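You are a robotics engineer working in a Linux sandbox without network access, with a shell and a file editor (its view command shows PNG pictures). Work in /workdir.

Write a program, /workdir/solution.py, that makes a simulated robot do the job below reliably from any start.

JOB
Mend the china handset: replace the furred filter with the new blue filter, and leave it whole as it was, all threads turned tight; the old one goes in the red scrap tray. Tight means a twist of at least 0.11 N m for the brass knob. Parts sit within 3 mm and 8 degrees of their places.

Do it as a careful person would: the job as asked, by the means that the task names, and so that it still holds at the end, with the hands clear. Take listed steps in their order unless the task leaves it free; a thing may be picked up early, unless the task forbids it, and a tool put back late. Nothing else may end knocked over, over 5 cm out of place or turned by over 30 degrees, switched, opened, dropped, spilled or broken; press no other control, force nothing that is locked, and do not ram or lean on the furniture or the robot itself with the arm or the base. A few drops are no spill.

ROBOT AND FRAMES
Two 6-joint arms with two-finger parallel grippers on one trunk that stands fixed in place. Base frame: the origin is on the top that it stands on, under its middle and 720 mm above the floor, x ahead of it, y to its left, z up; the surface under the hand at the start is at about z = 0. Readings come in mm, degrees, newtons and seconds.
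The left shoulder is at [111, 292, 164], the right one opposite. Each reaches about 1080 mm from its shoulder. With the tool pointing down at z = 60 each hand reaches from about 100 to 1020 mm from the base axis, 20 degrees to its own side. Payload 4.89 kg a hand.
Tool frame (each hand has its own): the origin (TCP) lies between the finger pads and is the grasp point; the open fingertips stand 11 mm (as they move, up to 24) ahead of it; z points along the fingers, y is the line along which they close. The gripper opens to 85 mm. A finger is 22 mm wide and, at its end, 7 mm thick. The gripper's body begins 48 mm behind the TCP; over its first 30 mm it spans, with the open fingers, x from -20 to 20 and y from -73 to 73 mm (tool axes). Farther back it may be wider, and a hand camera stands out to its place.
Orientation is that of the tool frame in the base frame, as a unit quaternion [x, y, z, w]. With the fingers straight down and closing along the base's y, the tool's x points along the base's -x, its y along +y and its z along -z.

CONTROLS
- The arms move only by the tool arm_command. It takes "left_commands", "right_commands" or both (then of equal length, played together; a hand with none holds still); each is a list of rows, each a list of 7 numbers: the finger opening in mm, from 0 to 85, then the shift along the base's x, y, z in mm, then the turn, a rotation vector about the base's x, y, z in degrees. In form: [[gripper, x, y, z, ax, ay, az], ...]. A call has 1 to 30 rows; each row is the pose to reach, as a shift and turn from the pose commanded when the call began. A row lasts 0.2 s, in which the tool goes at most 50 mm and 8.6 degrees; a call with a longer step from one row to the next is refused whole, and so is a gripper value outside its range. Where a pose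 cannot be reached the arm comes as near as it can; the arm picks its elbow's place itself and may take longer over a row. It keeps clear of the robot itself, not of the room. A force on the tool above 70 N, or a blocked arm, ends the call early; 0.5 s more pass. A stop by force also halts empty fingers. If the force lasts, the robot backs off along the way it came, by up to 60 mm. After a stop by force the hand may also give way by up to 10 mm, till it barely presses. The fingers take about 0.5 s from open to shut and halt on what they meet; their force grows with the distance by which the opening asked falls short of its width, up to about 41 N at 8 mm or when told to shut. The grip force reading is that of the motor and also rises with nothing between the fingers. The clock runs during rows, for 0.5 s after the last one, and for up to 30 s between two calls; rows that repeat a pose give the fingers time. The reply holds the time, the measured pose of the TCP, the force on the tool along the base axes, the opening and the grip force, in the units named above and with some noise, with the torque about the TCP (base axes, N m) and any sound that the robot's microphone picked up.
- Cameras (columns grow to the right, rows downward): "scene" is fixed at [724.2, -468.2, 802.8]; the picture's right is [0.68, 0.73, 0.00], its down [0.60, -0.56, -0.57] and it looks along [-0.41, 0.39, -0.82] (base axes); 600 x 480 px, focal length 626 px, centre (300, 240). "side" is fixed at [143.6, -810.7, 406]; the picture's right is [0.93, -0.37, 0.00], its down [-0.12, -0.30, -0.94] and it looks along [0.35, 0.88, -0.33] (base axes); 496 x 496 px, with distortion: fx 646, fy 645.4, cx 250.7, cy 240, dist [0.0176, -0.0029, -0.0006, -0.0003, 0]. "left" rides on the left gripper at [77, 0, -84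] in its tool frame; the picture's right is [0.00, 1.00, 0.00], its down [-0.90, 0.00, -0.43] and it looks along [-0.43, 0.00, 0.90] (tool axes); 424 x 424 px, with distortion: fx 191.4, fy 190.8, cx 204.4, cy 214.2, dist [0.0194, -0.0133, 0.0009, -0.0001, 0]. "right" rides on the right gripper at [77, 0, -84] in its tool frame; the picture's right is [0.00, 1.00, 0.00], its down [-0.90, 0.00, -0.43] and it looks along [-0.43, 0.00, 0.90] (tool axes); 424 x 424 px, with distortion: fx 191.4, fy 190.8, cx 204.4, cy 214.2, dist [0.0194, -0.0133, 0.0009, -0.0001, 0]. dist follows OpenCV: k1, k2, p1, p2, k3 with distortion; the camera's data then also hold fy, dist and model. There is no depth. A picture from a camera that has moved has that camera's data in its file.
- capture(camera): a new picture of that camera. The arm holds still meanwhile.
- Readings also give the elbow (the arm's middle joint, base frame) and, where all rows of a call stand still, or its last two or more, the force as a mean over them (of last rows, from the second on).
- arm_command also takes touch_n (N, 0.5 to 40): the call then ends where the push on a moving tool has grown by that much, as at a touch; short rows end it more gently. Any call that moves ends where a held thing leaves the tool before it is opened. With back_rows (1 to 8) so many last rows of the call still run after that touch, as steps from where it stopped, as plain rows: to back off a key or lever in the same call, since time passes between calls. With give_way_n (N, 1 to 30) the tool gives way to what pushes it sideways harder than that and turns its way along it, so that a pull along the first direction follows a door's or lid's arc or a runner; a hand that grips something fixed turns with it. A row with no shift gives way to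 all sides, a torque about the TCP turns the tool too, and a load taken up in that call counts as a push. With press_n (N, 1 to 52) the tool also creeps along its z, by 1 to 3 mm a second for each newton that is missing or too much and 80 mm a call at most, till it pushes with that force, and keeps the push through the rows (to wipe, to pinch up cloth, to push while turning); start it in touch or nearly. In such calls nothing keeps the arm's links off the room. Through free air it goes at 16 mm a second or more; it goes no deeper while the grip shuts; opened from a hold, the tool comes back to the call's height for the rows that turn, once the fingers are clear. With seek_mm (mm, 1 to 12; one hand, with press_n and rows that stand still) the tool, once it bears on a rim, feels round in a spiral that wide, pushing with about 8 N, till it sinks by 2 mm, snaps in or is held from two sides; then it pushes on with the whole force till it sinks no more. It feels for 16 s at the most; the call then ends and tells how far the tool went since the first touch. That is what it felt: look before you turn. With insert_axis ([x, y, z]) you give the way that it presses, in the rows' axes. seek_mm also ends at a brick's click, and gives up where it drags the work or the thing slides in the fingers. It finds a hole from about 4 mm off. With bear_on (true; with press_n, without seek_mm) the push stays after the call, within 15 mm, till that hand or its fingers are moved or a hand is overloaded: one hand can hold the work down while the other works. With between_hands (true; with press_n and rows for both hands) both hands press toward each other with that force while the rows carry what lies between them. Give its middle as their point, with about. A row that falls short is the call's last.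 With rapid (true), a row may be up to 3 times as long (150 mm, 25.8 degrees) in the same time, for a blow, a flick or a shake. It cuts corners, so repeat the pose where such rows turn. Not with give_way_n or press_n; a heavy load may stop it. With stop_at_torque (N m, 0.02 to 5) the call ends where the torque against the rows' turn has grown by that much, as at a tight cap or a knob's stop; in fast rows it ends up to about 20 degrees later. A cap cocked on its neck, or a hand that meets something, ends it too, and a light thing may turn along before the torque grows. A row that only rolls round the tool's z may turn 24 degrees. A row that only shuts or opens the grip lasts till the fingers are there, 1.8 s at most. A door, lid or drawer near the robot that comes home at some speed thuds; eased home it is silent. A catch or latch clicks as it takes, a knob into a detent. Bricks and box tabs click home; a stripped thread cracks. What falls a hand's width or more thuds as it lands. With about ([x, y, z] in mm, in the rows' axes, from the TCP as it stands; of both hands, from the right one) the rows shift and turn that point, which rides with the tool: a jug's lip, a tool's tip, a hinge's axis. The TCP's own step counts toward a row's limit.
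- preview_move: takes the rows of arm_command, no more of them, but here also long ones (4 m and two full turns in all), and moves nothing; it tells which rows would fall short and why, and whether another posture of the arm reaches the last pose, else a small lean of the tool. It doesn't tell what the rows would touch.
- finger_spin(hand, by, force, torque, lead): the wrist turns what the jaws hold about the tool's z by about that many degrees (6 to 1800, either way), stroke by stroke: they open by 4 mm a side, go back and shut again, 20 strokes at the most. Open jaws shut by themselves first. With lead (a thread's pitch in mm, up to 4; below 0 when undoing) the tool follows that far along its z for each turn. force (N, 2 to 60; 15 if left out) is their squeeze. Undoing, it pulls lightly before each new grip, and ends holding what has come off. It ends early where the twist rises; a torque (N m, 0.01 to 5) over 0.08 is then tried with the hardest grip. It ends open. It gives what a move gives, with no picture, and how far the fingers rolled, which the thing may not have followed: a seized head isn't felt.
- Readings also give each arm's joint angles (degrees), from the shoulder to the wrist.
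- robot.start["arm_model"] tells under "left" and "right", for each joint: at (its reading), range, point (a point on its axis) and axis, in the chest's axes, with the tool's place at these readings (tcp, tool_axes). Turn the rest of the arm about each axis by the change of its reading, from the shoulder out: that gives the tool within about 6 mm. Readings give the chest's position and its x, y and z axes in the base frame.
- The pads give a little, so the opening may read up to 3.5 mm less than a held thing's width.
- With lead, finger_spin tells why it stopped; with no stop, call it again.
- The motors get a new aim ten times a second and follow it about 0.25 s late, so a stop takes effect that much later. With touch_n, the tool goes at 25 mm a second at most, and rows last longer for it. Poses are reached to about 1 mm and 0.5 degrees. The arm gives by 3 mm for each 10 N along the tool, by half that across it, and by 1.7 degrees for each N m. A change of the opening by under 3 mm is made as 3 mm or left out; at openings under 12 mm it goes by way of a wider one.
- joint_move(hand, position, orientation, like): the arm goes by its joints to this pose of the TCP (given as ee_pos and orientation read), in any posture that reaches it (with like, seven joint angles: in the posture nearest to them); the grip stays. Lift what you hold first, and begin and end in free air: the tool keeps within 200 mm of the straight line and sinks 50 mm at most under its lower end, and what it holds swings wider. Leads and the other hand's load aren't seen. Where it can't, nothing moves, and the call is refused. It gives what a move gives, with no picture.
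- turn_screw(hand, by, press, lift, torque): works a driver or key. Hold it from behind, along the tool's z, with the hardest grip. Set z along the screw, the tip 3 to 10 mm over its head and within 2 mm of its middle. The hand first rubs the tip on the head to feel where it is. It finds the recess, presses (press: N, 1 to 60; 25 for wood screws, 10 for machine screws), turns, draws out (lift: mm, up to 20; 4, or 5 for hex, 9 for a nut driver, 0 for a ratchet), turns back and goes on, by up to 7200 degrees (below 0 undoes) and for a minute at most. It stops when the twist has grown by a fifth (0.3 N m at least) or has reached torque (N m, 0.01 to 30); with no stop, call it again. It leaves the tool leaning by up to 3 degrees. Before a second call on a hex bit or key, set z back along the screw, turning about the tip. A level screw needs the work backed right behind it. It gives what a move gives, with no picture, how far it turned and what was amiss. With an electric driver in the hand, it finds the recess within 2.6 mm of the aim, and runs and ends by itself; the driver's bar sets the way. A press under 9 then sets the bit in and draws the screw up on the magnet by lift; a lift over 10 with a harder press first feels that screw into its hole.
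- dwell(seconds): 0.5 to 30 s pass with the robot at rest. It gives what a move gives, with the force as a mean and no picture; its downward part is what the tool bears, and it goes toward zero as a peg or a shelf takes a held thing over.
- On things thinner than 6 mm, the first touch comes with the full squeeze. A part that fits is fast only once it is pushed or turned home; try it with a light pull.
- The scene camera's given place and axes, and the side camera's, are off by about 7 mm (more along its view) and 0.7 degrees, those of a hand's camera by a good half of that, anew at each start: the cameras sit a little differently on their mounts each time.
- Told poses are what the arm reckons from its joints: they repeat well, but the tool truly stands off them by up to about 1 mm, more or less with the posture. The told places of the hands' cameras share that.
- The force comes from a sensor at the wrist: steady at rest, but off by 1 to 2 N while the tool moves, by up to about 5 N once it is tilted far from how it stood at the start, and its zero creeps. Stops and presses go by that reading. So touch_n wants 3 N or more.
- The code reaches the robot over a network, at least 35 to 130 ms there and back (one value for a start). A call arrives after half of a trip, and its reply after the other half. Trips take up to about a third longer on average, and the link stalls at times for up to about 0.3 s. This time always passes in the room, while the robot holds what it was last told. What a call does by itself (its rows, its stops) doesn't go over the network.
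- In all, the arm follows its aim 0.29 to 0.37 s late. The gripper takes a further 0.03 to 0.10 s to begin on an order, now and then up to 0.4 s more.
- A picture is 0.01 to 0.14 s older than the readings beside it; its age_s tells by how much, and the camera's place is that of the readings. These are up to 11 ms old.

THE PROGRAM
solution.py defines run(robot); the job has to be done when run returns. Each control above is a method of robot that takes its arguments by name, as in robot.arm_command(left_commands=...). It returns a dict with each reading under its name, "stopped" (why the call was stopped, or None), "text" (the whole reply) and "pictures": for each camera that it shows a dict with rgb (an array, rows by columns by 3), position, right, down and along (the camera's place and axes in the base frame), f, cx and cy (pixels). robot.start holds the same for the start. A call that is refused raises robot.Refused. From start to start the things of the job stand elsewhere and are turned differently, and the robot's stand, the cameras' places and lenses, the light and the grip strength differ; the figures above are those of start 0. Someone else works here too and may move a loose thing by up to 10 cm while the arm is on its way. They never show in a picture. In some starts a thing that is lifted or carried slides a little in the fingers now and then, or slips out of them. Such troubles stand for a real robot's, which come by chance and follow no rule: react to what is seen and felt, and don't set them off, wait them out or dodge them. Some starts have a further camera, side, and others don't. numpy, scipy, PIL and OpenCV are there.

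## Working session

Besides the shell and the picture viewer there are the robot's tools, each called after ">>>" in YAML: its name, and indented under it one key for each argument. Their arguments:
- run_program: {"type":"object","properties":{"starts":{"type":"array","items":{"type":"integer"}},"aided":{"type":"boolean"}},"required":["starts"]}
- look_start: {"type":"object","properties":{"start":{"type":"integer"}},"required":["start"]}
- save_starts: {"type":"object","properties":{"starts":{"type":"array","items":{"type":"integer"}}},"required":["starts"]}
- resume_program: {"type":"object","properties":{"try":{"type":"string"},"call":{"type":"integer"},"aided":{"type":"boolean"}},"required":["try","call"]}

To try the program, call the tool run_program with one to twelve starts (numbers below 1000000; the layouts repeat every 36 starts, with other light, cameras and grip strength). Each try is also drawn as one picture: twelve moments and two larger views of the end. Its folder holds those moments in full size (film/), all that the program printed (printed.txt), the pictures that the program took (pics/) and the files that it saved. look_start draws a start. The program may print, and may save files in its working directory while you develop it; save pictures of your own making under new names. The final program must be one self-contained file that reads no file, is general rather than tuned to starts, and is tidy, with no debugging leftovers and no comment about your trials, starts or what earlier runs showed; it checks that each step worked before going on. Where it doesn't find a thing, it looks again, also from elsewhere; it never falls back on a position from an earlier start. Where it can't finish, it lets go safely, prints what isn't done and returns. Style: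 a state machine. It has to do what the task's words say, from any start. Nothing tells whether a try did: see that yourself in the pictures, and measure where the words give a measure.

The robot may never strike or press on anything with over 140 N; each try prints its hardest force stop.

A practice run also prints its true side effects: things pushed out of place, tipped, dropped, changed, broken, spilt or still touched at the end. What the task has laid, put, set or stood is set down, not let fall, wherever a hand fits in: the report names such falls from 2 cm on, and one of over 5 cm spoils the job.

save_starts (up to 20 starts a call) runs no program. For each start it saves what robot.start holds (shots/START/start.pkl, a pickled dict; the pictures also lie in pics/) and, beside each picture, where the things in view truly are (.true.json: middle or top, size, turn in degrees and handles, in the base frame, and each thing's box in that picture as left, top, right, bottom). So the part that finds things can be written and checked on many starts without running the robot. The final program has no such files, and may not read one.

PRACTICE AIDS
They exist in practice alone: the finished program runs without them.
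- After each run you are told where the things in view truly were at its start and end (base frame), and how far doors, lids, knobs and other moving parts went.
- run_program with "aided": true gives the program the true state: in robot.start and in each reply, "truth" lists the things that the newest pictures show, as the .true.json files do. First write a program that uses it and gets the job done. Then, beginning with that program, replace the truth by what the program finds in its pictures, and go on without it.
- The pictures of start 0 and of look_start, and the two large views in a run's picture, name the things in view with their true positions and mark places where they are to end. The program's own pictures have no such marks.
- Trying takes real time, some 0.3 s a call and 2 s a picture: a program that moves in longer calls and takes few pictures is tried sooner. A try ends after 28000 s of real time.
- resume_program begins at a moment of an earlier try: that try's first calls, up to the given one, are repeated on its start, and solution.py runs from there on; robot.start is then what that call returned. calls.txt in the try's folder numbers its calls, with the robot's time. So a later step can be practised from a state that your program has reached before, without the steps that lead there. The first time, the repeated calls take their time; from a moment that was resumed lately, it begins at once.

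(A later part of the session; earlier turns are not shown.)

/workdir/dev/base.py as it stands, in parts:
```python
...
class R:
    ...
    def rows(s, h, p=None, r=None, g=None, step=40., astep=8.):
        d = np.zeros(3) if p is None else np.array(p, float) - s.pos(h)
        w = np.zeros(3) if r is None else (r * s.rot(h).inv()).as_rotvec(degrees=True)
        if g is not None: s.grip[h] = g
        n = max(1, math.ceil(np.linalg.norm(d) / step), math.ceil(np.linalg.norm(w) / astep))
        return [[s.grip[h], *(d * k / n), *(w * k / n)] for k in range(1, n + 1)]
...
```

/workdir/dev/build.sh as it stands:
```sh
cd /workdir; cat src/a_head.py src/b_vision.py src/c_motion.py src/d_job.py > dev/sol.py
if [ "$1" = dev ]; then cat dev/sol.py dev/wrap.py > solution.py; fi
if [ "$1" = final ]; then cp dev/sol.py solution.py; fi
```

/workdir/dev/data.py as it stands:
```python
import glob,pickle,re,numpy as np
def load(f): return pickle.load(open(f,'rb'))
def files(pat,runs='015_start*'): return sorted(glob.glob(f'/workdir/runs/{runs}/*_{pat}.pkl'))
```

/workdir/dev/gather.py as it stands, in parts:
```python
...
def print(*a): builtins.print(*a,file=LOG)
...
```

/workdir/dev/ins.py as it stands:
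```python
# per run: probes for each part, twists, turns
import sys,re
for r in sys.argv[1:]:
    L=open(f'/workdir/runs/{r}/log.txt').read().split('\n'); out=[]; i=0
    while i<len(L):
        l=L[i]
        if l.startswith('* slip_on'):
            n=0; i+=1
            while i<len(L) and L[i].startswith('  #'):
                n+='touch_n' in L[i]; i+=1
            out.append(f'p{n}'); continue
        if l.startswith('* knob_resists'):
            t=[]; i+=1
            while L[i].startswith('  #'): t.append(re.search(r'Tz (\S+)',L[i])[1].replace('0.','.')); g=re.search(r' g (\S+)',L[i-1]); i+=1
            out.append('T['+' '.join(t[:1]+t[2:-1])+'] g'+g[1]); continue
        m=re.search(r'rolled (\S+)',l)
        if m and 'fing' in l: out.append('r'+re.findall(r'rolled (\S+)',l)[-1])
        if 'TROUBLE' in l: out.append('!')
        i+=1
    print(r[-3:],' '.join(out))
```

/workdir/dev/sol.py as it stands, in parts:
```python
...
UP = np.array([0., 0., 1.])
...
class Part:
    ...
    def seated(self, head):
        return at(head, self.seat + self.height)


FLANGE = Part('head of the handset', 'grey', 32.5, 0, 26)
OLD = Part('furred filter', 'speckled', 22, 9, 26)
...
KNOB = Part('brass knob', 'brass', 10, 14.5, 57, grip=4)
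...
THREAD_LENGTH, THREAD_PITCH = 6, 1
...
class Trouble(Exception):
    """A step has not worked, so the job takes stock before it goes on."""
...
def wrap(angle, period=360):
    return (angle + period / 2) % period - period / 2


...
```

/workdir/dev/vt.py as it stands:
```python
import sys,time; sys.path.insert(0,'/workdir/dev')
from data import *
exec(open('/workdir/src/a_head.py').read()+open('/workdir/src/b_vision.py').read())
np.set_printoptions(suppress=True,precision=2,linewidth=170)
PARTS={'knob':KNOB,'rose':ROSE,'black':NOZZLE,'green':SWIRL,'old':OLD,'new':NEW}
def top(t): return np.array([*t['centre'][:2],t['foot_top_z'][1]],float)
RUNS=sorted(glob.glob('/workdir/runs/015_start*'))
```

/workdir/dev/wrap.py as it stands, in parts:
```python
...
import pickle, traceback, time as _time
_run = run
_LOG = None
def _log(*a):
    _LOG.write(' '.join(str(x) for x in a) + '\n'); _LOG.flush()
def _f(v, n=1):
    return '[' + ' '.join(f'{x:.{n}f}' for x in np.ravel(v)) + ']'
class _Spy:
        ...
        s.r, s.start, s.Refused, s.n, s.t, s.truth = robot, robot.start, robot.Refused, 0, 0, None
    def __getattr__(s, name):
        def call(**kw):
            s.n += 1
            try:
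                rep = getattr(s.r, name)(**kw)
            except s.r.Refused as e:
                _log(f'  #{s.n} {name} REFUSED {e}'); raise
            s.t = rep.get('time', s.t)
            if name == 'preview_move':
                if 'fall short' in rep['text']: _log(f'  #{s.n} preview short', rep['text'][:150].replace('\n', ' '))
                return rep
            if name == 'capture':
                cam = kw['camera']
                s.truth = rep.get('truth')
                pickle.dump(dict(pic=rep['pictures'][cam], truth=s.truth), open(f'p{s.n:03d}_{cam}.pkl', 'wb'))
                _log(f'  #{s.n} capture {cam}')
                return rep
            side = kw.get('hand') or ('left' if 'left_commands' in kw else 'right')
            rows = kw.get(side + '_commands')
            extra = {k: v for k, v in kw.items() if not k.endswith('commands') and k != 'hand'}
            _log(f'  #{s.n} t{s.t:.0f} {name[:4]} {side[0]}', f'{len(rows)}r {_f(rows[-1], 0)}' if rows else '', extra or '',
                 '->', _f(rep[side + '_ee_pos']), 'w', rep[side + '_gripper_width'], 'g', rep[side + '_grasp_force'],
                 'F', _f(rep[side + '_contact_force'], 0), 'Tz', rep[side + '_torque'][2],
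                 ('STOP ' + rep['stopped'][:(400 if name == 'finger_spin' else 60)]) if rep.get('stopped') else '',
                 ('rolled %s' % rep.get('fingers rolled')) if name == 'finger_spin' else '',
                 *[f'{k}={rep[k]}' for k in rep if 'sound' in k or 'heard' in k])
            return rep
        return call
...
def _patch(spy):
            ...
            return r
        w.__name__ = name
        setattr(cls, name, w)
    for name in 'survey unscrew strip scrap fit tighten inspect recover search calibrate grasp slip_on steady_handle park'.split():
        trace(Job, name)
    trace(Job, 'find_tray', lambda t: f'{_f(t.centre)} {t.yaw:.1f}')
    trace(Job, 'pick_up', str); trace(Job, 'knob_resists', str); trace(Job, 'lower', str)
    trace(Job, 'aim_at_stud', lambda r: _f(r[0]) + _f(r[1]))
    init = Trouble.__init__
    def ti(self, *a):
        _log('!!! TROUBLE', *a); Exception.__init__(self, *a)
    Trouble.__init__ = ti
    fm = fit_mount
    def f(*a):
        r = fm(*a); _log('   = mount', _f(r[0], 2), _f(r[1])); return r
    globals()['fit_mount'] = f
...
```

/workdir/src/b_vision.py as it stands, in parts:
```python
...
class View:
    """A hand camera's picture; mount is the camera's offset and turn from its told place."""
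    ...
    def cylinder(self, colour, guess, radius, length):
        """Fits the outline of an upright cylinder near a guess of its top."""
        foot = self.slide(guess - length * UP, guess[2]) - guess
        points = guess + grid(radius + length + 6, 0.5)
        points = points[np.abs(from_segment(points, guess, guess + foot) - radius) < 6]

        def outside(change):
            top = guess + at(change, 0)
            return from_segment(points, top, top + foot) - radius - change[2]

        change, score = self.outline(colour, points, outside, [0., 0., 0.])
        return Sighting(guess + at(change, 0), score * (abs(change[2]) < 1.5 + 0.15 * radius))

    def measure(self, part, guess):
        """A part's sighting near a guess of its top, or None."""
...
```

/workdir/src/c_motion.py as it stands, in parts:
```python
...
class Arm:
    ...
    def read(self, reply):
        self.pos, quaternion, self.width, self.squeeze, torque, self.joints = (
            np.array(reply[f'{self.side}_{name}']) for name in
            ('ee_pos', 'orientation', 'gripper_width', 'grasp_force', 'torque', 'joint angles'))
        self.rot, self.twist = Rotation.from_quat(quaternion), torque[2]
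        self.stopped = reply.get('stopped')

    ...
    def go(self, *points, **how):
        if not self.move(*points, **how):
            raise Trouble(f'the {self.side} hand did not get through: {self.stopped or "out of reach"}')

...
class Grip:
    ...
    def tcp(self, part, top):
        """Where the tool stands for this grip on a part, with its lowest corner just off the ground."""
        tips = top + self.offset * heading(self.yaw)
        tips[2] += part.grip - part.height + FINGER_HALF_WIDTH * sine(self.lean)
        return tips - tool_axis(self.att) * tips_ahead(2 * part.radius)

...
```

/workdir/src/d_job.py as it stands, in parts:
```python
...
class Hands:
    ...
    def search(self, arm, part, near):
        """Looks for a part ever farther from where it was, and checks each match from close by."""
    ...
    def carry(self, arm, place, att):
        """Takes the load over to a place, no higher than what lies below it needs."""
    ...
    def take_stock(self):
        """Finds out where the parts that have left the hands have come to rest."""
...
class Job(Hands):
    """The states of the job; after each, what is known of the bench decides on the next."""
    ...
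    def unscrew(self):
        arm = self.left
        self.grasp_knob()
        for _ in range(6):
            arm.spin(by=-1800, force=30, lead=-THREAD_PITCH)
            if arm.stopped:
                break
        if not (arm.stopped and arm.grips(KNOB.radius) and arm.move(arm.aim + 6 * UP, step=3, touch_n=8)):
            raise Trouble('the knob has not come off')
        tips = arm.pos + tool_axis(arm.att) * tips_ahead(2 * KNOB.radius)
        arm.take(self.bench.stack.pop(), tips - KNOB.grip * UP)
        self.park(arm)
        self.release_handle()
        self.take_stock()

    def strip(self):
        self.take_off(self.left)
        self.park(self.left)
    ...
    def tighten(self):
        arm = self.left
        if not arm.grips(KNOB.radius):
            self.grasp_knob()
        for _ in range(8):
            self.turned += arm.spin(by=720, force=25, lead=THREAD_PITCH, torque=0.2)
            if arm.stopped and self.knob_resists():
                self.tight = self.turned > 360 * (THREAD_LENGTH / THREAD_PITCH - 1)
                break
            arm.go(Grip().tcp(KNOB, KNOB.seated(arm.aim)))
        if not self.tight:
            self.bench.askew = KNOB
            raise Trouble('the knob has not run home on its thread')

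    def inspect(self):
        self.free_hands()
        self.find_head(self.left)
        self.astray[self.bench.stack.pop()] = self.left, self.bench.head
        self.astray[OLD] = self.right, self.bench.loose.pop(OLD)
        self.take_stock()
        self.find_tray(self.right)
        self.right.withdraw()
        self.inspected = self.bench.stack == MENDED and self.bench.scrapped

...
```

View /tmp/a.png

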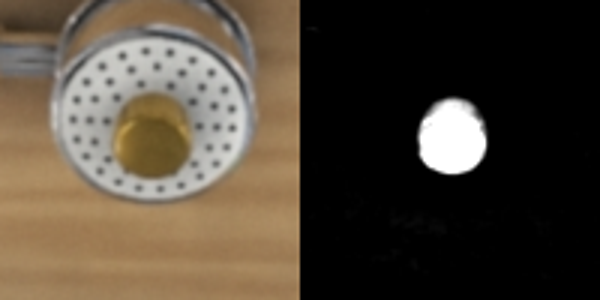

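```bash
cd /workdir/dev && cat > t24.py <<'E'
from vt import *
p=pickle.load(open('/workdir/runs/018_start221/p294_left.pkl','rb'))['pic']
o=View.outline
def oo(s,*a):
    r=o(s,*a); print('  outline',r); return r
View.outline=oo
for m in ([3.66,2.16,-0.38,-1.00,-0.27,-0.13],[4.14,-0.1,-5.53,-0.08,-0.14,-0.06]):
    v=View(p,np.array(m)); print(v.measure(KNOB,np.array([296.5,45.3,71.5])))
E
python3 t24.py
```

```text
  outline (array([ 3.84, -0.24, -2.86]), np.float64(0.8696603345803005))
  outline (array([ 0.37, -0.04, -3.05]), np.float64(0.8205689792991582))
None
  outline (array([ 4.64, -0.25, -2.51]), np.float64(0.8727453336884305))
  outline (array([ 0.41, -0.04, -2.7 ]), np.float64(0.8322324615872432))
Sighting(top=array([301.55,  45.01,  71.5 ]), score=np.float64(0.8322324615872432), tilt=0.0, spin=0.0, level=True)
```

```bash
cd /workdir/dev && cat > t25.py <<'E'
from vt import *
from collections import defaultdict
R=defaultdict(list); M={k:r['mount'] for k,r in pickle.load(open('/tmp/obs.pkl','rb')).items()}
o=View.outline; last=[None]
def oo(s,*a):
    r=o(s,*a); last[0]=r; return r
View.outline=oo
NM={'brass knob':KNOB,'furred filter':OLD,'head of the handset':FLANGE}
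for d in sorted(glob.glob('/workdir/runs/018_start*')):
    mounts={}; 
    for l in open(d+'/log.txt'):
        if l.startswith('* calibrate'): side=l.split()[2]
        if '= mount' in l: mounts[side]=np.array(re.search(r'\[(.*?)\]',l)[1].split(),float)
        m=re.match(r'  #(\d+) capture (\w+)',l)
        if m: cap=(int(m[1]),m[2])
        m=re.match(r'\s+measure (.*?) \[(.*?)\] -> \[',l)
        if m and m[1] in NM:
            v=View(pickle.load(open(f'{d}/p{cap[0]:03d}_{cap[1]}.pkl','rb'))['pic'],mounts[cap[1]]); g=np.array(m[2].split(),float)
            v.measure(NM[m[1]],g); R[m[1],int(g[2]//30)].append(last[0][0][2])
for k,v in sorted(R.items()): print(k,len(v),np.percentile(v,[0,25,50,75,100]))
E
python3 t25.py
```

```text
('brass knob', 0) 25 [-1.63 -1.41 -1.24 -0.96 -0.63]
('brass knob', 2) 23 [-2.77 -2.62 -2.28 -1.95 -1.36]
('furred filter', 0) 23 [-0.81 -0.01  0.1   0.27  0.97]
('head of the handset', 0) 24 [-1.98 -0.69 -0.19  0.26  0.62]
```

```bash
cd /workdir && grep -h -B3 -A7 "TROUBLE" runs/018_start183/log.txt | grep -v capture | cut -c1-200; grep -h "held thing left" runs/017_start194/log.txt | cut -c100-260; for r in $(ls runs | grep "01[78]_"); do echo -n "$(echo $r | cut -c3,10-):"; grep -c "^\* search" runs/$r/log.txt | tr '\n' ' '; done; echo; grep -h "^\* search" runs/01[78]*/log.txt | grep -v "rose \[250\|survey" | cut -d' ' -f3-5 | sort | uniq -c
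```

```text
* park left
* lower left [327.1 22.9 0.0] [0.0 0.0 0.0]
  #76 t314 arm_ l 6r [0 0 0 48 0 0 0]  -> [246.6 -6.8 98.0] w 0.0 g 31.3 F [-0 0 -1] Tz 0.04 STOP stopped in row 5 (left hand): the held thing left the tool;  
!!! TROUBLE the spray rose has slipped out of the fingers
* recover
  #77 t316 arm_ l 3r [71 0 0 0 0 0 0]  -> [246.6 -6.8 98.0] w 71.6 g 0.1 F [-1 0 -1] Tz 0.04  
  #78 t317 arm_ l 2r [71 0 0 7 0 0 0]  -> [246.4 -6.6 105.4] w 71.6 g 0.0 F [-0 1 -0] Tz 0.03  
  #79 t318 arm_ l 2r [85 1 -0 -0 0 -0 0]  -> [247.6 -7.2 105.3] w 85.2 g 0.1 F [-0 1 -0] Tz 0.02  
     measure spray rose [247.1 -5.6 57.0] -> [247.1 -6.2 57.0] s0.97 tilt 0.1 spin 89.2 true [247.0 -7.0 42.0] yaw -91.0
  #81 t320 arm_ l 2r [85 -0 0 -0 0 0 0]  -> [247.6 -7.2 105.3] w 85.2 g 0.0 F [-0 1 -0] Tz 0.02  
stopped in row 6 (left hand): the held thing left the tool;  
7182:2 7183:2 7184:2 7187:2 7191:3 7193:3 7194:2 7196:2 7201:6 7202:2 7205:3 7214:2 8183:2 8187:2 8193:2 8201:2 8221:9 8224:2 8226:2 8233:2 8239:2 8240:2 8245:2 8249:3 
      1 left black nozzle
     24 left blue filter
      9 left brass knob
      5 left spray rose
```

```bash
cd /workdir && cat > dev/ed.py <<'E'
def sub(p,*pairs):
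    p='/workdir/'+p; s=open(p).read()
    for a,b in pairs:
        assert s.count(a)==1,(p,a,s.count(a))
        s=s.replace(a,b)
    open(p,'w').write(s)
def between(p,a,b,new):
    p='/workdir/'+p; s=open(p).read(); assert s.count(a)==1,(a,s.count(a)); i=s.index(a); j=s.index(b,i) if b else len(s)
    open(p,'w').write(s[:i]+new+s[j:])
E
cd dev; python3 - <<'E'
from ed import *
sub('src/b_vision.py',("abs(change[2]) < 1.5 + 0.15 * radius","abs(change[2] + 1) < 2 + 0.15 * radius"))
sub('src/d_job.py',("            arm.go(Grip().tcp(KNOB, KNOB.seated(arm.aim)))\n","            arm.go(Grip().tcp(KNOB, KNOB.seated(arm.aim)) + 3 * THREAD_PITCH * UP)\n"),
("""        self.astray[OLD] = self.right, self.bench.loose.pop(OLD)
        self.take_stock()
""","""        self.take_stock()
        self.astray[OLD] = self.right, self.bench.loose.pop(OLD)
        self.take_stock()
"""))
sub('dev/wrap.py',
("            s.n += 1\n            try:\n","""            s.n += 1
            if name == 'arm_command' and s.carrying:
                s.carries += 1
                key = [k for k in kw if k.endswith('commands')][0]; rows = kw[key]
                if s.carries in s.drops and len(rows) > 2:
                    k = int(s.rng.integers(max(1, len(rows) // 2 if abs(rows[-1][3]) > 25 and abs(rows[-1][1]) + abs(rows[-1][2]) < 3 else 1), len(rows)))
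                    wide = 2 * s.carrying.radius + 8
                    more = (rows + rows[-1:] * 2)[k:k + 2]
                    kw[key] = rows[:k] + [[wide] + r[1:] for r in more] + [[wide] + more[-1][1:]] * 2 + [[0] + more[-1][1:]] * 4
                    _log('!!! INJECT drop', s.carrying.name, 'row', k, 'of', len(rows), _f(rows[k][1:4], 0))
            try:
"""),
("    def __getattr__(s, name):","""        s.rng = np.random.default_rng(int(abs(sum(robot.start['left_ee_pos']) * 10)))
        s.carrying, s.carries = None, 0
        s.drops = set(int(x) for x in s.rng.choice(np.arange(1, 23), _DROPS, replace=False))
    def __getattr__(s, name):"""),
("_run = run\n","_run = run\n_DROPS = 3\n"),
("    init = Trouble.__init__\n","""    carry = Job.carry
    def c(self, arm, *a):
        spy.carrying = arm.load
        try: return carry(self, arm, *a)
        finally: spy.carrying = None
    Job.carry = c
    init = Trouble.__init__
"""),
("""tr = f"true {_f(t['centre'])} yaw {t.get('yaw')}\"""","""tr = f"true {_f(t['centre'])} yaw {t.get('yaw')} tilt {t.get('tilt')}\""""),
)
E
cd ..; sh dev/build.sh dev; python3 -c "import solution"
```

```text
(no output)
```

>>> run_program:
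  starts: [253,258,261,262,264,267,270,271,272,279,280,283]
  aided: true

```text
start 253: the program ran to its end; ended at 841 s after 299 calls; force stops 0; side effects: none; picture: runs/019_start253/film.png
truly, at the start (base frame, mm): china handset body middle [298.0, -30.0, 33.0], turned -90.0 degrees; blue filter middle [345.0, 311.0, 9.0], turned 169.0 degrees; spray rose middle [298.0, 42.0, 42.0], turned -90.0 degrees; brass knob middle [298.0, 42.0, 64.0], turned -90.0 degrees; scrap top [332.0, -274.0, 4.0], turned -94.0 degrees; bathroom cleaner spray middle [661.0, 250.0, 374.0], turned -180.0 degrees; cleaning sponge middle [650.0, 130.0, 277.0]; bathroom cleaner trigger middle [693.0, 250.0, 437.0], turned to -0.0 degrees (shut 0.0, open 22.0); glass cleaner spray middle [661.0, 380.0, 374.0], turned -180.0 degrees; tile sponge middle [650.0, 10.0, 277.0]; glass cleaner trigger middle [693.0, 380.0, 437.0], turned to -0.0 degrees (shut 0.0, open 22.0); handset leaflet middle [602.0, -348.0, 133.0], turned -88.0 degrees; red scrap tray middle [332.0, -274.0, 8.0], turned -94.0 degrees; white spares tray middle [355.0, 273.0, 8.0], turned -99.0 degrees
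truly, at the end (base frame, mm): china handset body middle [300.0, -29.0, 33.0], turned -89.0 degrees; blue filter middle [299.0, 42.0, 31.0], turned 89.0 degrees; spray rose middle [299.0, 42.0, 42.0], turned -89.0 degrees; brass knob middle [298.0, 42.0, 64.0], turned -108.0 degrees; furred filter middle [333.0, -274.0, 9.0], turned -89.0 degrees; scrap top [332.0, -274.0, 4.0], turned -94.0 degrees; red scrap tray middle [332.0, -274.0, 8.0], turned -94.0 degrees; glass cleaner spray middle [661.0, 380.0, 374.0], turned -180.0 degrees; white spares tray middle [355.0, 273.0, 8.0], turned -99.0 degrees; handset leaflet middle [602.0, -348.0, 133.0], turned -88.0 degrees; bathroom cleaner spray middle [661.0, 250.0, 374.0], turned -180.0 degrees; glass cleaner trigger middle [693.0, 380.0, 437.0], turned to -0.0 degrees (shut 0.0, open 22.0); bathroom cleaner trigger middle [693.0, 250.0, 437.0], turned to -0.0 degrees (shut 0.0, open 22.0); cleaning sponge middle [650.0, 130.0, 277.0]
truly, parts that move: bathroom cleaner trigger turns from 0 (shut) to 22 (open) degrees: -0 at the start, -0 to -0 on the way, -0 at the end; glass cleaner trigger turns from 0 (shut) to 22 (open) degrees: -0 at the start, -0 to -0 on the way, -0 at the end
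strip: the spray rose has slipped out of the fingers
fit: the black nozzle disc has slipped out of the fingers
fit: the brass knob has slipped out of the fingers
The handset is mended, and the furred filter lies in the scrap tray.
calls 299 time 841.4

start 258: the program ran to its end; ended at 613 s after 306 calls; force stops 0; side effects: none; picture: runs/019_start258/film.png
truly, at the start (base frame, mm): china handset body middle [298.0, -30.0, 33.0], turned -90.0 degrees; blue filter middle [330.0, 230.0, 9.0], turned -147.0 degrees; spray rose middle [298.0, 42.0, 42.0], turned -90.0 degrees; brass knob middle [298.0, 42.0, 64.0], turned -90.0 degrees; scrap top [324.0, -268.0, 4.0], turned -89.0 degrees; cleaning sponge middle [650.0, 130.0, 277.0]; bathroom cleaner spray middle [661.0, 250.0, 374.0], turned -180.0 degrees; tile sponge middle [650.0, 10.0, 277.0]; glass cleaner spray middle [661.0, 380.0, 374.0], turned -180.0 degrees; handset leaflet middle [608.0, -329.0, 133.0], turned -89.0 degrees; white spares tray middle [320.0, 262.0, 8.0], turned -84.0 degrees; red scrap tray middle [324.0, -268.0, 8.0], turned -89.0 degrees
truly, at the end (base frame, mm): china handset body middle [299.0, -29.0, 33.0], turned -90.0 degrees; blue filter middle [298.0, 42.0, 31.0], turned -92.0 degrees; spray rose middle [298.0, 42.0, 42.0], turned -90.0 degrees; brass knob middle [287.0, 54.0, 64.0], turned -85.0 degrees; furred filter middle [324.0, -267.0, 9.0], turned -89.0 degrees; scrap top [324.0, -268.0, 4.0], turned -89.0 degrees; white spares tray middle [320.0, 262.0, 8.0], turned -84.0 degrees; red scrap tray middle [324.0, -268.0, 8.0], turned -89.0 degrees; handset leaflet middle [608.0, -329.0, 133.0], turned -89.0 degrees; cleaning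 sponge middle [650.0, 130.0, 277.0]; tile sponge middle [650.0, 10.0, 277.0]
fit: the brass knob has slipped out of the fingers
recover: the brass knob was not found
recover: the brass knob was not found
recover: the brass knob was not found
recover: the brass knob was not found
recover: the brass knob was not found
recover: the brass knob was not found
Not done: fitting the brass knob, tightening the knob, the last check
calls 306 time 612.9

start 261: the program ran to its end; ended at 793 s after 299 calls; force stops 0; side effects: none; picture: runs/019_start261/film.png
truly, at the start (base frame, mm): china handset body middle [298.0, -30.0, 33.0], turned -90.0 degrees; blue filter middle [347.0, 266.0, 9.0], turned 8.0 degrees; spray rose middle [298.0, 42.0, 42.0], turned -90.0 degrees; brass knob middle [298.0, 42.0, 64.0], turned -90.0 degrees; scrap top [292.0, -322.0, 4.0], turned -115.0 degrees; bathroom cleaner spray middle [661.0, 250.0, 374.0], turned -180.0 degrees; cleaning sponge middle [650.0, 130.0, 277.0]; glass cleaner spray middle [661.0, 380.0, 374.0], turned -180.0 degrees; tile sponge middle [650.0, 10.0, 277.0]; handset leaflet middle [581.0, -309.0, 133.0], turned -100.0 degrees; white spares tray middle [346.0, 222.0, 8.0], turned -82.0 degrees; red scrap tray middle [292.0, -322.0, 8.0], turned -115.0 degrees
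truly, at the end (base frame, mm): china handset body middle [298.0, -29.0, 33.0], turned -90.0 degrees; blue filter middle [299.0, 42.0, 31.0], turned 83.0 degrees; spray rose middle [298.0, 42.0, 42.0], turned -90.0 degrees; brass knob middle [298.0, 42.0, 64.0], turned -106.0 degrees; furred filter middle [306.0, -315.0, 9.0], turned -67.0 degrees; scrap top [292.0, -322.0, 4.0], turned -115.0 degrees; red scrap tray middle [292.0, -322.0, 8.0], turned -115.0 degrees; glass cleaner spray middle [661.0, 380.0, 374.0], turned -180.0 degrees; handset leaflet middle [581.0, -309.0, 133.0], turned -100.0 degrees; bathroom cleaner spray middle [661.0, 250.0, 374.0], turned -180.0 degrees; white spares tray middle [346.0, 222.0, 8.0], turned -82.0 degrees; cleaning sponge middle [650.0, 130.0, 277.0]
fit: the black nozzle disc has slipped out of the fingers
fit: the spray rose has slipped out of the fingers
fit: the spray rose has slipped out of the fingers
The handset is mended, and the furred filter lies in the scrap tray.
calls 299 time 792.9

start 262: the program ran to its end; ended at 635 s after 287 calls; force stops 0; side effects: none; picture: runs/019_start262/film.png
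truly, at the start (base frame, mm): china handset body middle [198.0, -130.0, 33.0], turned -90.0 degrees; blue filter middle [191.0, 155.0, 9.0], turned -75.0 degrees; spray rose middle [198.0, -58.0, 42.0], turned -90.0 degrees; brass knob middle [198.0, -58.0, 64.0], turned -90.0 degrees; scrap top [192.0, -369.0, 4.0], turned -84.0 degrees; cleaning sponge middle [550.0, 30.0, 277.0]; tile sponge middle [550.0, -90.0, 277.0]; bathroom cleaner spray middle [561.0, 150.0, 374.0], turned -180.0 degrees; handset leaflet middle [476.0, -419.0, 133.0], turned -83.0 degrees; red scrap tray middle [192.0, -369.0, 8.0], turned -84.0 degrees
truly, at the end (base frame, mm): china handset body middle [216.0, -112.0, 33.0], turned -70.0 degrees; blue filter middle [191.0, 155.0, 9.0], turned -75.0 degrees; green swirl disc middle [258.0, 63.0, 5.0], turned -90.0 degrees; black nozzle disc middle [328.0, -77.0, 5.0], turned -90.0 degrees; spray rose middle [278.0, -28.0, 16.0], turned -90.0 degrees; brass knob middle [227.0, 22.0, 7.0], turned -91.0 degrees; furred filter middle [191.0, -44.0, 31.0], turned -70.0 degrees; scrap top [192.0, -369.0, 4.0], turned -84.0 degrees; white spares tray middle [191.0, 172.0, 8.0], turned -83.0 degrees; red scrap tray middle [192.0, -369.0, 8.0], turned -84.0 degrees; tile sponge middle [550.0, -90.0, 277.0]; cleaning sponge middle [550.0, 30.0, 277.0]
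scrap: the furred filter has slipped out of the fingers
scrap: the furred filter was not found
scrap: the furred filter was not found
scrap: the furred filter was not found
scrap: the furred filter was not found
scrap: the right hand did not get through: out of reach
recover: the right hand did not get through: out of reach
Not done: scrapping the furred filter, fitting the blue filter, fitting the green swirl disc, fitting the black nozzle disc, fitting the spray rose, fitting the brass knob, tightening the knob, the last check
calls 287 time 635.2

start 264: the program ran to its end; ended at 406 s after 162 calls; force stops 0; side effects: none; picture: runs/019_start264/film.png
truly, at the start (base frame, mm): china handset body middle [298.0, -30.0, 33.0], turned -90.0 degrees; blue filter middle [285.0, 256.0, 9.0], turned 119.0 degrees; spray rose middle [298.0, 42.0, 42.0], turned -90.0 degrees; brass knob middle [298.0, 42.0, 64.0], turned -90.0 degrees; scrap top [357.0, -304.0, 4.0], turned -79.0 degrees; cleaning sponge middle [650.0, 130.0, 277.0]; bathroom cleaner spray middle [661.0, 250.0, 374.0], turned -180.0 degrees; tile sponge middle [650.0, 10.0, 277.0]; handset leaflet middle [576.0, -357.0, 133.0], turned -91.0 degrees; glass cleaner spray middle [661.0, 380.0, 374.0], turned -180.0 degrees; red scrap tray middle [357.0, -304.0, 8.0], turned -79.0 degrees; white spares tray middle [313.0, 272.0, 8.0], turned -72.0 degrees
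truly, at the end (base frame, mm): china handset body middle [298.0, -30.0, 33.0], turned -90.0 degrees; blue filter middle [285.0, 256.0, 9.0], turned 119.0 degrees; spray rose middle [297.0, 42.0, 42.0], turned -90.0 degrees; brass knob middle [271.0, 38.0, 66.0], turned -82.0 degrees; scrap top [357.0, -304.0, 4.0], turned -79.0 degrees; red scrap tray middle [357.0, -304.0, 8.0], turned -79.0 degrees; handset leaflet middle [576.0, -357.0, 133.0], turned -91.0 degrees; tile sponge middle [650.0, 10.0, 277.0]
unscrew: the brass knob has slipped out of the fingers
recover: the brass knob was not found
recover: the brass knob was not found
recover: the brass knob was not found
recover: the brass knob was not found
recover: the brass knob was not found
recover: the brass knob was not found
Not done: scrapping the furred filter, fitting the blue filter, fitting the brass knob, tightening the knob, the last check
calls 162 time 406.2

start 267: the program ran to its end; ended at 623 s after 310 calls; force stops 0; side effects: none; picture: runs/019_start267/film.png
truly, at the start (base frame, mm): china handset body middle [298.0, -30.0, 33.0], turned -90.0 degrees; blue filter middle [338.0, 228.0, 9.0], turned 28.0 degrees; spray rose middle [298.0, 42.0, 42.0], turned -90.0 degrees; brass knob middle [298.0, 42.0, 64.0], turned -90.0 degrees; scrap top [355.0, -356.0, 4.0], turned -97.0 degrees; cleaning sponge middle [650.0, 130.0, 277.0]; bathroom cleaner spray middle [661.0, 250.0, 374.0], turned -180.0 degrees; tile sponge middle [650.0, 10.0, 277.0]; bathroom cleaner trigger middle [693.0, 250.0, 437.0], turned to -0.0 degrees (shut 0.0, open 22.0); glass cleaner spray middle [661.0, 380.0, 374.0], turned -180.0 degrees; handset leaflet middle [595.0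, -320.0, 133.0], turned -95.0 degrees; white spares tray middle [341.0, 237.0, 8.0], turned -106.0 degrees; red scrap tray middle [355.0, -356.0, 8.0], turned -97.0 degrees
truly, at the end (base frame, mm): china handset body middle [299.0, -31.0, 33.0], turned -90.0 degrees; blue filter middle [298.0, 40.0, 31.0], turned 28.0 degrees; spray rose middle [298.0, 41.0, 42.0], turned -91.0 degrees; brass knob middle [300.0, 62.0, 67.0], turned -8.0 degrees; furred filter middle [354.0, -356.0, 9.0], turned -79.0 degrees; scrap top [355.0, -356.0, 4.0], turned -97.0 degrees; white spares tray middle [341.0, 237.0, 8.0], turned -106.0 degrees; red scrap tray middle [355.0, -356.0, 8.0], turned -97.0 degrees; handset leaflet middle [595.0, -320.0, 133.0], turned -95.0 degrees; cleaning sponge middle [650.0, 130.0, 277.0]; tile sponge middle [650.0, 10.0, 277.0]; bathroom cleaner spray middle [661.0, 250.0, 374.0], turned -180.0 degrees
truly, parts that move: bathroom cleaner trigger turns from 0 (shut) to 22 (open) degrees: -0 at the start, -0 to -0 on the way, -0 at the end
unscrew: the brass knob has slipped out of the fingers
strip: the spray rose has slipped out of the fingers
fit: the brass knob has slipped out of the fingers
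recover: the brass knob was not found
recover: the brass knob was not found
recover: the brass knob was not found
recover: the brass knob was not found
recover: the brass knob was not found
Not done: fitting the brass knob, tightening the knob, the last check
calls 310 time 623.1

start 270: the program ran to its end; ended at 785 s after 290 calls; force stops 0; side effects: none; picture: runs/019_start270/film.png
truly, at the start (base frame, mm): china handset body middle [298.0, -30.0, 33.0], turned -90.0 degrees; blue filter middle [340.0, 265.0, 9.0], turned -50.0 degrees; spray rose middle [298.0, 42.0, 42.0], turned -90.0 degrees; brass knob middle [298.0, 42.0, 64.0], turned -90.0 degrees; scrap top [305.0, -344.0, 4.0], turned -122.0 degrees; cleaning sponge middle [650.0, 130.0, 277.0]; bathroom cleaner spray middle [661.0, 250.0, 374.0], turned -180.0 degrees; tile sponge middle [650.0, 10.0, 277.0]; glass cleaner spray middle [661.0, 380.0, 374.0], turned -180.0 degrees; handset leaflet middle [587.0, -280.0, 133.0], turned -98.0 degrees; white spares tray middle [348.0, 284.0, 8.0], turned -94.0 degrees; red scrap tray middle [305.0, -344.0, 8.0], turned -122.0 degrees
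truly, at the end (base frame, mm): china handset body middle [301.0, -29.0, 33.0], turned -90.0 degrees; blue filter middle [301.0, 43.0, 31.0], turned -52.0 degrees; spray rose middle [301.0, 43.0, 42.0], turned -91.0 degrees; brass knob middle [300.0, 43.0, 64.0], turned -106.0 degrees; furred filter middle [315.0, -340.0, 9.0], turned -72.0 degrees; scrap top [305.0, -344.0, 4.0], turned -122.0 degrees; red scrap tray middle [305.0, -344.0, 8.0], turned -122.0 degrees; glass cleaner spray middle [661.0, 380.0, 374.0], turned -180.0 degrees; white spares tray middle [348.0, 284.0, 8.0], turned -94.0 degrees; handset leaflet middle [587.0, -280.0, 133.0], turned -98.0 degrees; bathroom cleaner spray middle [661.0, 250.0, 374.0], turned -180.0 degrees; cleaning sponge middle [650.0, 130.0, 277.0]
strip: the black nozzle disc has slipped out of the fingers
fit: the blue filter has slipped out of the fingers
fit: the green swirl disc has slipped out of the fingers
The handset is mended, and the furred filter lies in the scrap tray.
calls 290 time 785.0

start 271: the program ran to its end; ended at 994 s after 440 calls; force stops 0; side effects: none; picture: runs/019_start271/film.png
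truly, at the start (base frame, mm): china handset body middle [248.0, -80.0, 33.0], turned -90.0 degrees; blue filter middle [189.0, 159.0, 5.0], turned 174.0 degrees; spray rose middle [248.0, -8.0, 42.0], turned -90.0 degrees; brass knob middle [248.0, -8.0, 64.0], turned -90.0 degrees; scrap top [281.0, -319.0, 4.0], turned -90.0 degrees; cleaning sponge middle [600.0, 80.0, 277.0]; tile sponge middle [600.0, -40.0, 277.0]; bathroom cleaner spray middle [611.0, 200.0, 374.0], turned -180.0 degrees; handset leaflet middle [526.0, -383.0, 133.0], turned -93.0 degrees
truly, at the end (base frame, mm): china handset body middle [248.0, -78.0, 33.0], turned -91.0 degrees; blue filter middle [249.0, -6.0, 31.0], turned 172.0 degrees; spray rose middle [249.0, -6.0, 42.0], turned -88.0 degrees; brass knob middle [249.0, -6.0, 64.0], turned -73.0 degrees; furred filter middle [300.0, -310.0, 9.0], turned -65.0 degrees; scrap top [281.0, -319.0, 4.0], turned -90.0 degrees; handset leaflet middle [526.0, -383.0, 133.0], turned -93.0 degrees; red scrap tray middle [281.0, -319.0, 8.0], turned -90.0 degrees; bathroom cleaner spray middle [611.0, 200.0, 374.0], turned -180.0 degrees; white spares tray middle [307.0, 229.0, 8.0], turned -108.0 degrees; tile sponge middle [600.0, -40.0, 277.0]; cleaning sponge middle [600.0, 80.0, 277.0]
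fit: the green swirl disc has slipped out of the fingers
fit: the black nozzle disc has slipped out of the fingers
fit: the black nozzle disc has slipped out of the fingers
fit: the brass knob has slipped out of the fingers
fit: the brass knob does not go over the stud
The handset is mended, and the furred filter lies in the scrap tray.
calls 440 time 994.2

start 272: the program ran to its end; ended at 563 s after 271 calls; force stops 0; side effects: none; picture: runs/019_start272/film.png
truly, at the start (base frame, mm): china handset body middle [248.0, -80.0, 33.0], turned -90.0 degrees; blue filter middle [198.0, 237.0, 5.0], turned 119.0 degrees; spray rose middle [248.0, -8.0, 42.0], turned -90.0 degrees; brass knob middle [248.0, -8.0, 64.0], turned -90.0 degrees; scrap top [248.0, -398.0, 4.0], turned -79.0 degrees; tile sponge middle [600.0, -40.0, 277.0]; cleaning sponge middle [600.0, 80.0, 277.0]; bathroom cleaner spray middle [611.0, 200.0, 374.0], turned -180.0 degrees; handset leaflet middle [519.0, -382.0, 133.0], turned -99.0 degrees; red scrap tray middle [248.0, -398.0, 8.0], turned -79.0 degrees; white spares tray middle [307.0, 215.0, 8.0], turned -97.0 degrees
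truly, at the end (base frame, mm): china handset body middle [249.0, -80.0, 33.0], turned -89.0 degrees; blue filter middle [198.0, 237.0, 5.0], turned 119.0 degrees; green swirl disc middle [248.0, -8.0, 40.0], turned -90.0 degrees; black nozzle disc middle [247.0, -8.0, 49.0], turned -90.0 degrees; spray rose middle [359.0, 43.0, 16.0], turned -36.0 degrees; brass knob middle [219.0, 71.0, 7.0], turned -91.0 degrees; furred filter middle [248.0, -8.0, 31.0], turned -89.0 degrees; scrap top [248.0, -398.0, 4.0], turned -79.0 degrees; white spares tray middle [307.0, 215.0, 8.0], turned -97.0 degrees; handset leaflet middle [519.0, -382.0, 133.0], turned -99.0 degrees; red scrap tray middle [248.0, -398.0, 8.0], turned -79.0 degrees; cleaning sponge middle [600.0, 80.0, 277.0]; tile sponge middle [600.0, -40.0, 277.0]
strip: the spray rose has slipped out of the fingers
recover: the spray rose was not found
recover: the spray rose was not found
recover: the spray rose was not found
recover: the spray rose was not found
recover: the spray rose was not found
recover: the spray rose was not found
Not done: scrapping the furred filter, fitting the blue filter, fitting the spray rose, fitting the brass knob, tightening the knob, the last check
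calls 271 time 562.5

start 279: the program ran to its end; ended at 827 s after 292 calls; force stops 0; side effects: none; picture: runs/019_start279/film.png
truly, at the start (base frame, mm): china handset body middle [298.0, -30.0, 33.0], turned -90.0 degrees; blue filter middle [322.0, 292.0, 9.0], turned -54.0 degrees; spray rose middle [298.0, 42.0, 42.0], turned -90.0 degrees; brass knob middle [298.0, 42.0, 64.0], turned -90.0 degrees; scrap top [284.0, -358.0, 4.0], turned -117.0 degrees; cleaning sponge middle [650.0, 130.0, 277.0]; bathroom cleaner spray middle [661.0, 250.0, 374.0], turned -180.0 degrees; tile sponge middle [650.0, 10.0, 277.0]; glass cleaner spray middle [661.0, 380.0, 374.0], turned -180.0 degrees; handset leaflet middle [578.0, -319.0, 133.0], turned -100.0 degrees; red scrap tray middle [284.0, -358.0, 8.0], turned -117.0 degrees; white spares tray middle [301.0, 264.0, 8.0], turned -115.0 degrees
truly, at the end (base frame, mm): china handset body middle [298.0, -29.0, 33.0], turned -89.0 degrees; blue filter middle [297.0, 42.0, 31.0], turned -95.0 degrees; spray rose middle [297.0, 42.0, 42.0], turned -90.0 degrees; brass knob middle [297.0, 42.0, 64.0], turned -112.0 degrees; furred filter middle [304.0, -352.0, 9.0], turned -63.0 degrees; scrap top [284.0, -358.0, 4.0], turned -117.0 degrees; red scrap tray middle [284.0, -358.0, 8.0], turned -117.0 degrees; glass cleaner spray middle [661.0, 380.0, 374.0], turned -180.0 degrees; handset leaflet middle [578.0, -319.0, 133.0], turned -100.0 degrees; white spares tray middle [301.0, 264.0, 8.0], turned -115.0 degrees; bathroom cleaner spray middle [661.0, 250.0, 374.0], turned -180.0 degrees; cleaning sponge middle [650.0, 130.0, 277.0]
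strip: the black nozzle disc has slipped out of the fingers
fit: the blue filter has slipped out of the fingers
fit: the brass knob has slipped out of the fingers
The handset is mended, and the furred filter lies in the scrap tray.
calls 292 time 827.1

start 280: the program ran to its end; ended at 504 s after 215 calls; force stops 0; side effects: none; picture: runs/019_start280/film.png
truly, at the start (base frame, mm): china handset body middle [248.0, -80.0, 33.0], turned -90.0 degrees; blue filter middle [199.0, 178.0, 5.0], turned 165.0 degrees; spray rose middle [248.0, -8.0, 42.0], turned -90.0 degrees; brass knob middle [248.0, -8.0, 64.0], turned -90.0 degrees; scrap top [253.0, -397.0, 4.0], turned -106.0 degrees; cleaning sponge middle [600.0, 80.0, 277.0]; bathroom cleaner spray middle [611.0, 200.0, 374.0], turned -180.0 degrees; tile sponge middle [600.0, -40.0, 277.0]; handset leaflet middle [529.0, -384.0, 133.0], turned -85.0 degrees; glass cleaner spray middle [611.0, 330.0, 374.0], turned -180.0 degrees; red scrap tray middle [253.0, -397.0, 8.0], turned -106.0 degrees; white spares tray middle [286.0, 185.0, 8.0], turned -69.0 degrees
truly, at the end (base frame, mm): china handset body middle [248.0, -80.0, 33.0], turned -89.0 degrees; blue filter middle [216.0, 93.0, 12.0], turned 180.0 degrees; green swirl disc middle [295.0, -71.0, 5.0], turned 179.0 degrees; black nozzle disc middle [197.0, 72.0, 5.0], turned -89.0 degrees; spray rose middle [327.0, 22.0, 16.0], turned -89.0 degrees; brass knob middle [233.0, 35.0, 7.0], turned -45.0 degrees; furred filter middle [273.0, -395.0, 9.0], turned -82.0 degrees; scrap top [253.0, -397.0, 4.0], turned -106.0 degrees; handset leaflet middle [529.0, -384.0, 133.0], turned -85.0 degrees; red scrap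 tray middle [253.0, -397.0, 8.0], turned -106.0 degrees; tile sponge middle [600.0, -40.0, 277.0]; white spares tray middle [286.0, 185.0, 8.0], turned -69.0 degrees
unscrew: the brass knob has slipped out of the fingers
strip: the green swirl disc has slipped out of the fingers
fit: the blue filter has slipped out of the fingers
recover: the blue filter was not found
recover: the blue filter was not found
recover: the blue filter was not found
recover: the blue filter was not found
recover: the blue filter was not found
recover: the blue filter was not found
Not done: fitting the blue filter, fitting the green swirl disc, fitting the black nozzle disc, fitting the spray rose, fitting the brass knob, tightening the knob, the last check
calls 215 time 503.6

start 283: the program ran to its end; ended at 771 s after 276 calls; force stops 0; side effects: none; picture: runs/019_start283/film.png
truly, at the start (base frame, mm): china handset body middle [298.0, -30.0, 33.0], turned -90.0 degrees; blue filter middle [301.0, 237.0, 9.0], turned -28.0 degrees; spray rose middle [298.0, 42.0, 42.0], turned -90.0 degrees; brass knob middle [298.0, 42.0, 64.0], turned -90.0 degrees; scrap top [313.0, -287.0, 4.0], turned -99.0 degrees; cleaning sponge middle [650.0, 130.0, 277.0]; bathroom cleaner spray middle [661.0, 250.0, 374.0], turned -180.0 degrees; tile sponge middle [650.0, 10.0, 277.0]; bathroom cleaner trigger middle [693.0, 250.0, 437.0], turned to -0.0 degrees (shut 0.0, open 22.0); glass cleaner spray middle [661.0, 380.0, 374.0], turned -180.0 degrees; handset leaflet middle [604.0, -360.0, 133.0], turned -88.0 degrees; red scrap tray middle [313.0, -287.0, 8.0], turned -99.0 degrees; white spares tray middle [298.0, 225.0, 8.0], turned -62.0 degrees
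truly, at the end (base frame, mm): china handset body middle [299.0, -30.0, 33.0], turned -89.0 degrees; blue filter middle [297.0, 41.0, 31.0], turned -27.0 degrees; spray rose middle [298.0, 41.0, 42.0], turned -88.0 degrees; brass knob middle [297.0, 41.0, 64.0], turned -80.0 degrees; furred filter middle [314.0, -255.0, 9.0], turned -82.0 degrees; scrap top [313.0, -287.0, 4.0], turned -99.0 degrees; red scrap tray middle [313.0, -287.0, 8.0], turned -99.0 degrees; glass cleaner spray middle [661.0, 380.0, 374.0], turned -180.0 degrees; handset leaflet middle [604.0, -360.0, 133.0], turned -88.0 degrees; bathroom cleaner spray middle [661.0, 250.0, 374.0], turned -180.0 degrees; white spares tray middle [298.0, 225.0, 8.0], turned -62.0 degrees; bathroom cleaner trigger middle [693.0, 250.0, 437.0], turned to -0.0 degrees (shut 0.0, open 22.0); cleaning sponge middle [650.0, 130.0, 277.0]
truly, parts that move: bathroom cleaner trigger turns from 0 (shut) to 22 (open) degrees: -0 at the start, -0 to -0 on the way, -0 at the end
strip: the spray rose has slipped out of the fingers
scrap: the furred filter has slipped out of the fingers
fit: the brass knob has slipped out of the fingers
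The handset is mended, and the furred filter lies in the scrap tray.
calls 276 time 771.1
```

```bash
cd /workdir; cat > dev/drops.py <<'E'
import pickle,glob,sys,re
N={'furred filter':'furred filter','blue filter':'blue filter','green swirl disc':'green swirl disc','black nozzle disc':'black nozzle disc','spray rose':'spray rose','brass knob':'brass knob'}
for r in sys.argv[1:]:
    L=open(f'/workdir/runs/{r}/log.txt').read().split('\n')
    for i,l in enumerate(L):
        m=re.match(r'!!! INJECT drop (.*?) row (\d+) of (\d+) (.*)',l)
        if not m: continue
        pos=re.search(r'-> (\[.*?\])',L[i+1])[1]; res='?'
        for k in L[i:]:
            c=re.match(r'  #(\d+) capture (\w+)',k)
            if c:
                t=[t for t in pickle.load(open(f'/workdir/runs/{r}/p{int(c[1]):03d}_{c[2]}.pkl','rb'))['truth'] if t['name']==m[1]]
                if t: res=f"p{c[1]}{c[2][0]} {[int(x) for x in t[0]['centre']]} tilt {t[0]['tilt']}"; break
        print(r[-3:],m[1].split()[-2],m[2]+'/'+m[3],m[4],'tcp',re.sub(r'\.\d','',pos),'->',res)
E
python3 dev/drops.py $(ls runs | grep 019_); python3 dev/ins.py $(ls runs | grep 019_) | sed 's/r-[0-9.]* //g; s/r720.0 //g'
```

```text
253 spray 3/6 [0 0 39] tcp [297 42 103] -> p76l [297, 42, 42] tilt 0
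253 nozzle 1/5 [-3 -54 17] tcp [335 68 96] -> p196l [337, 124, 5] tilt 0
253 brass 5/9 [0 0 56] tcp [219 71 93] -> p251l [219, 71, 7] tilt 0
258 brass 2/4 [100 -30 0] tcp [317 42 102] -> p208l [287, 54, 64] tilt 0
261 nozzle 1/5 [43 -40 0] tcp [311 62 96] -> p175l [269, 99, 5] tilt 0
261 spray 5/9 [0 0 55] tcp [377 72 94] -> p213l [373, 81, 16] tilt 0
261 spray 5/9 [0 0 55] tcp [372 81 94] -> p228l [373, 81, 16] tilt 0
262 furred 3/6 [0 0 38] tcp [197 -57 97] -> p127r [197, -57, 31] tilt 0
264 brass 2/16 [-16 6 0] tcp [275 50 102] -> p68l [271, 38, 66] tilt 90
267 brass 10/16 [-58 22 0] tcp [233 64 102] -> p69l [246, 60, 7] tilt 0
267 spray 4/6 [0 0 48] tcp [297 40 103] -> p80l [298, 42, 42] tilt 0
267 brass 3/4 [72 -19 -0] tcp [317 39 102] -> p222l [300, 62, 67] tilt 90
270 nozzle 2/5 [0 0 23] tcp [298 43 96] -> p93l [299, 43, 49] tilt 0
270 blue 4/5 [0 0 38] tcp [339 266 65] -> p153l [339, 266, 9] tilt 0
270 swirl 5/8 [0 0 58] tcp [319 144 90] -> p185l [318, 137, 5] tilt 0
271 swirl 4/5 [-96 21 30] tcp [281 -8 96] -> p156l [347, -28, 5] tilt 180
271 nozzle 1/4 [10 -67 5] tcp [282 -8 96] -> p204l [277, 49, 5] tilt 0
271 nozzle 6/8 [0 0 69] tcp [265 90 91] -> p241l [261, 95, 5] tilt 0
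272 spray 1/4 [53 20 -0] tcp [328 22 103] -> p81l [359, 43, 16] tilt 180
279 nozzle 4/5 [0 0 30] tcp [297 42 96] -> p94l [298, 42, 49] tilt 0
279 blue 3/5 [0 0 38] tcp [321 291 65] -> p154l [322, 292, 9] tilt 0
279 brass 1/4 [66 -20 -0] tcp [318 42 102] -> p238l [247, 63, 7] tilt 0
280 brass 8/16 [-17 48 0] tcp [228 44 102] -> p67l [233, 35, 7] tilt 0
280 swirl 2/6 [97 -15 -3] tcp [361 -25 80] -> p106l [295, -71, 5] tilt 0
280 blue 2/8 [34 -77 20] tcp [241 85 97] -> p145l [216, 93, 12] tilt 160
283 spray 4/6 [0 0 48] tcp [297 42 104] -> p78l [298, 42, 42] tilt 0
283 furred 10/12 [16 -329 -32] tcp [313 -287 65] -> p133r [314, -255, 9] tilt 0
283 brass 1/4 [66 -20 0] tcp [318 41 102] -> p222l [243, 63, 7] tilt 0
253 ! p1 p1 ! p1 p1 ! p1 r0.0 T[-.01 .18 .18] g40.0
258 p1 p1 p1 p1 ! ! ! ! ! ! !
261 p1 p1 ! p1 ! ! p1 p1 r0.0 T[.01 .07 .06 .06 -.01 .08 .14 .23 .29] g39.8
262 ! ! ! ! ! ! !
264 ! ! ! ! ! ! !
267 ! ! p1 p1 p1 p1 ! ! ! ! ! !
270 ! ! p1 ! p1 p1 p1 p1 r50.0 T[.04 .13 .12 .12 .11 .09 .1 .23 .25] g32.8
271 p1 ! p1 ! ! p3 p1 ! p19 ! p1 r1.0 T[.0 .25 .13 .04 .12 .09 .06 .01 -.03 .19 .24] g28.8
272 ! ! ! ! ! ! !
279 ! ! p1 p1 p1 p1 ! p1 r0.0 T[.03 .26 .22] g43.9
280 ! ! ! ! ! ! ! ! !
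283 ! ! p1 p1 p1 p1 ! p1 r46.0 T[.03 .28 .28] g31.5
```

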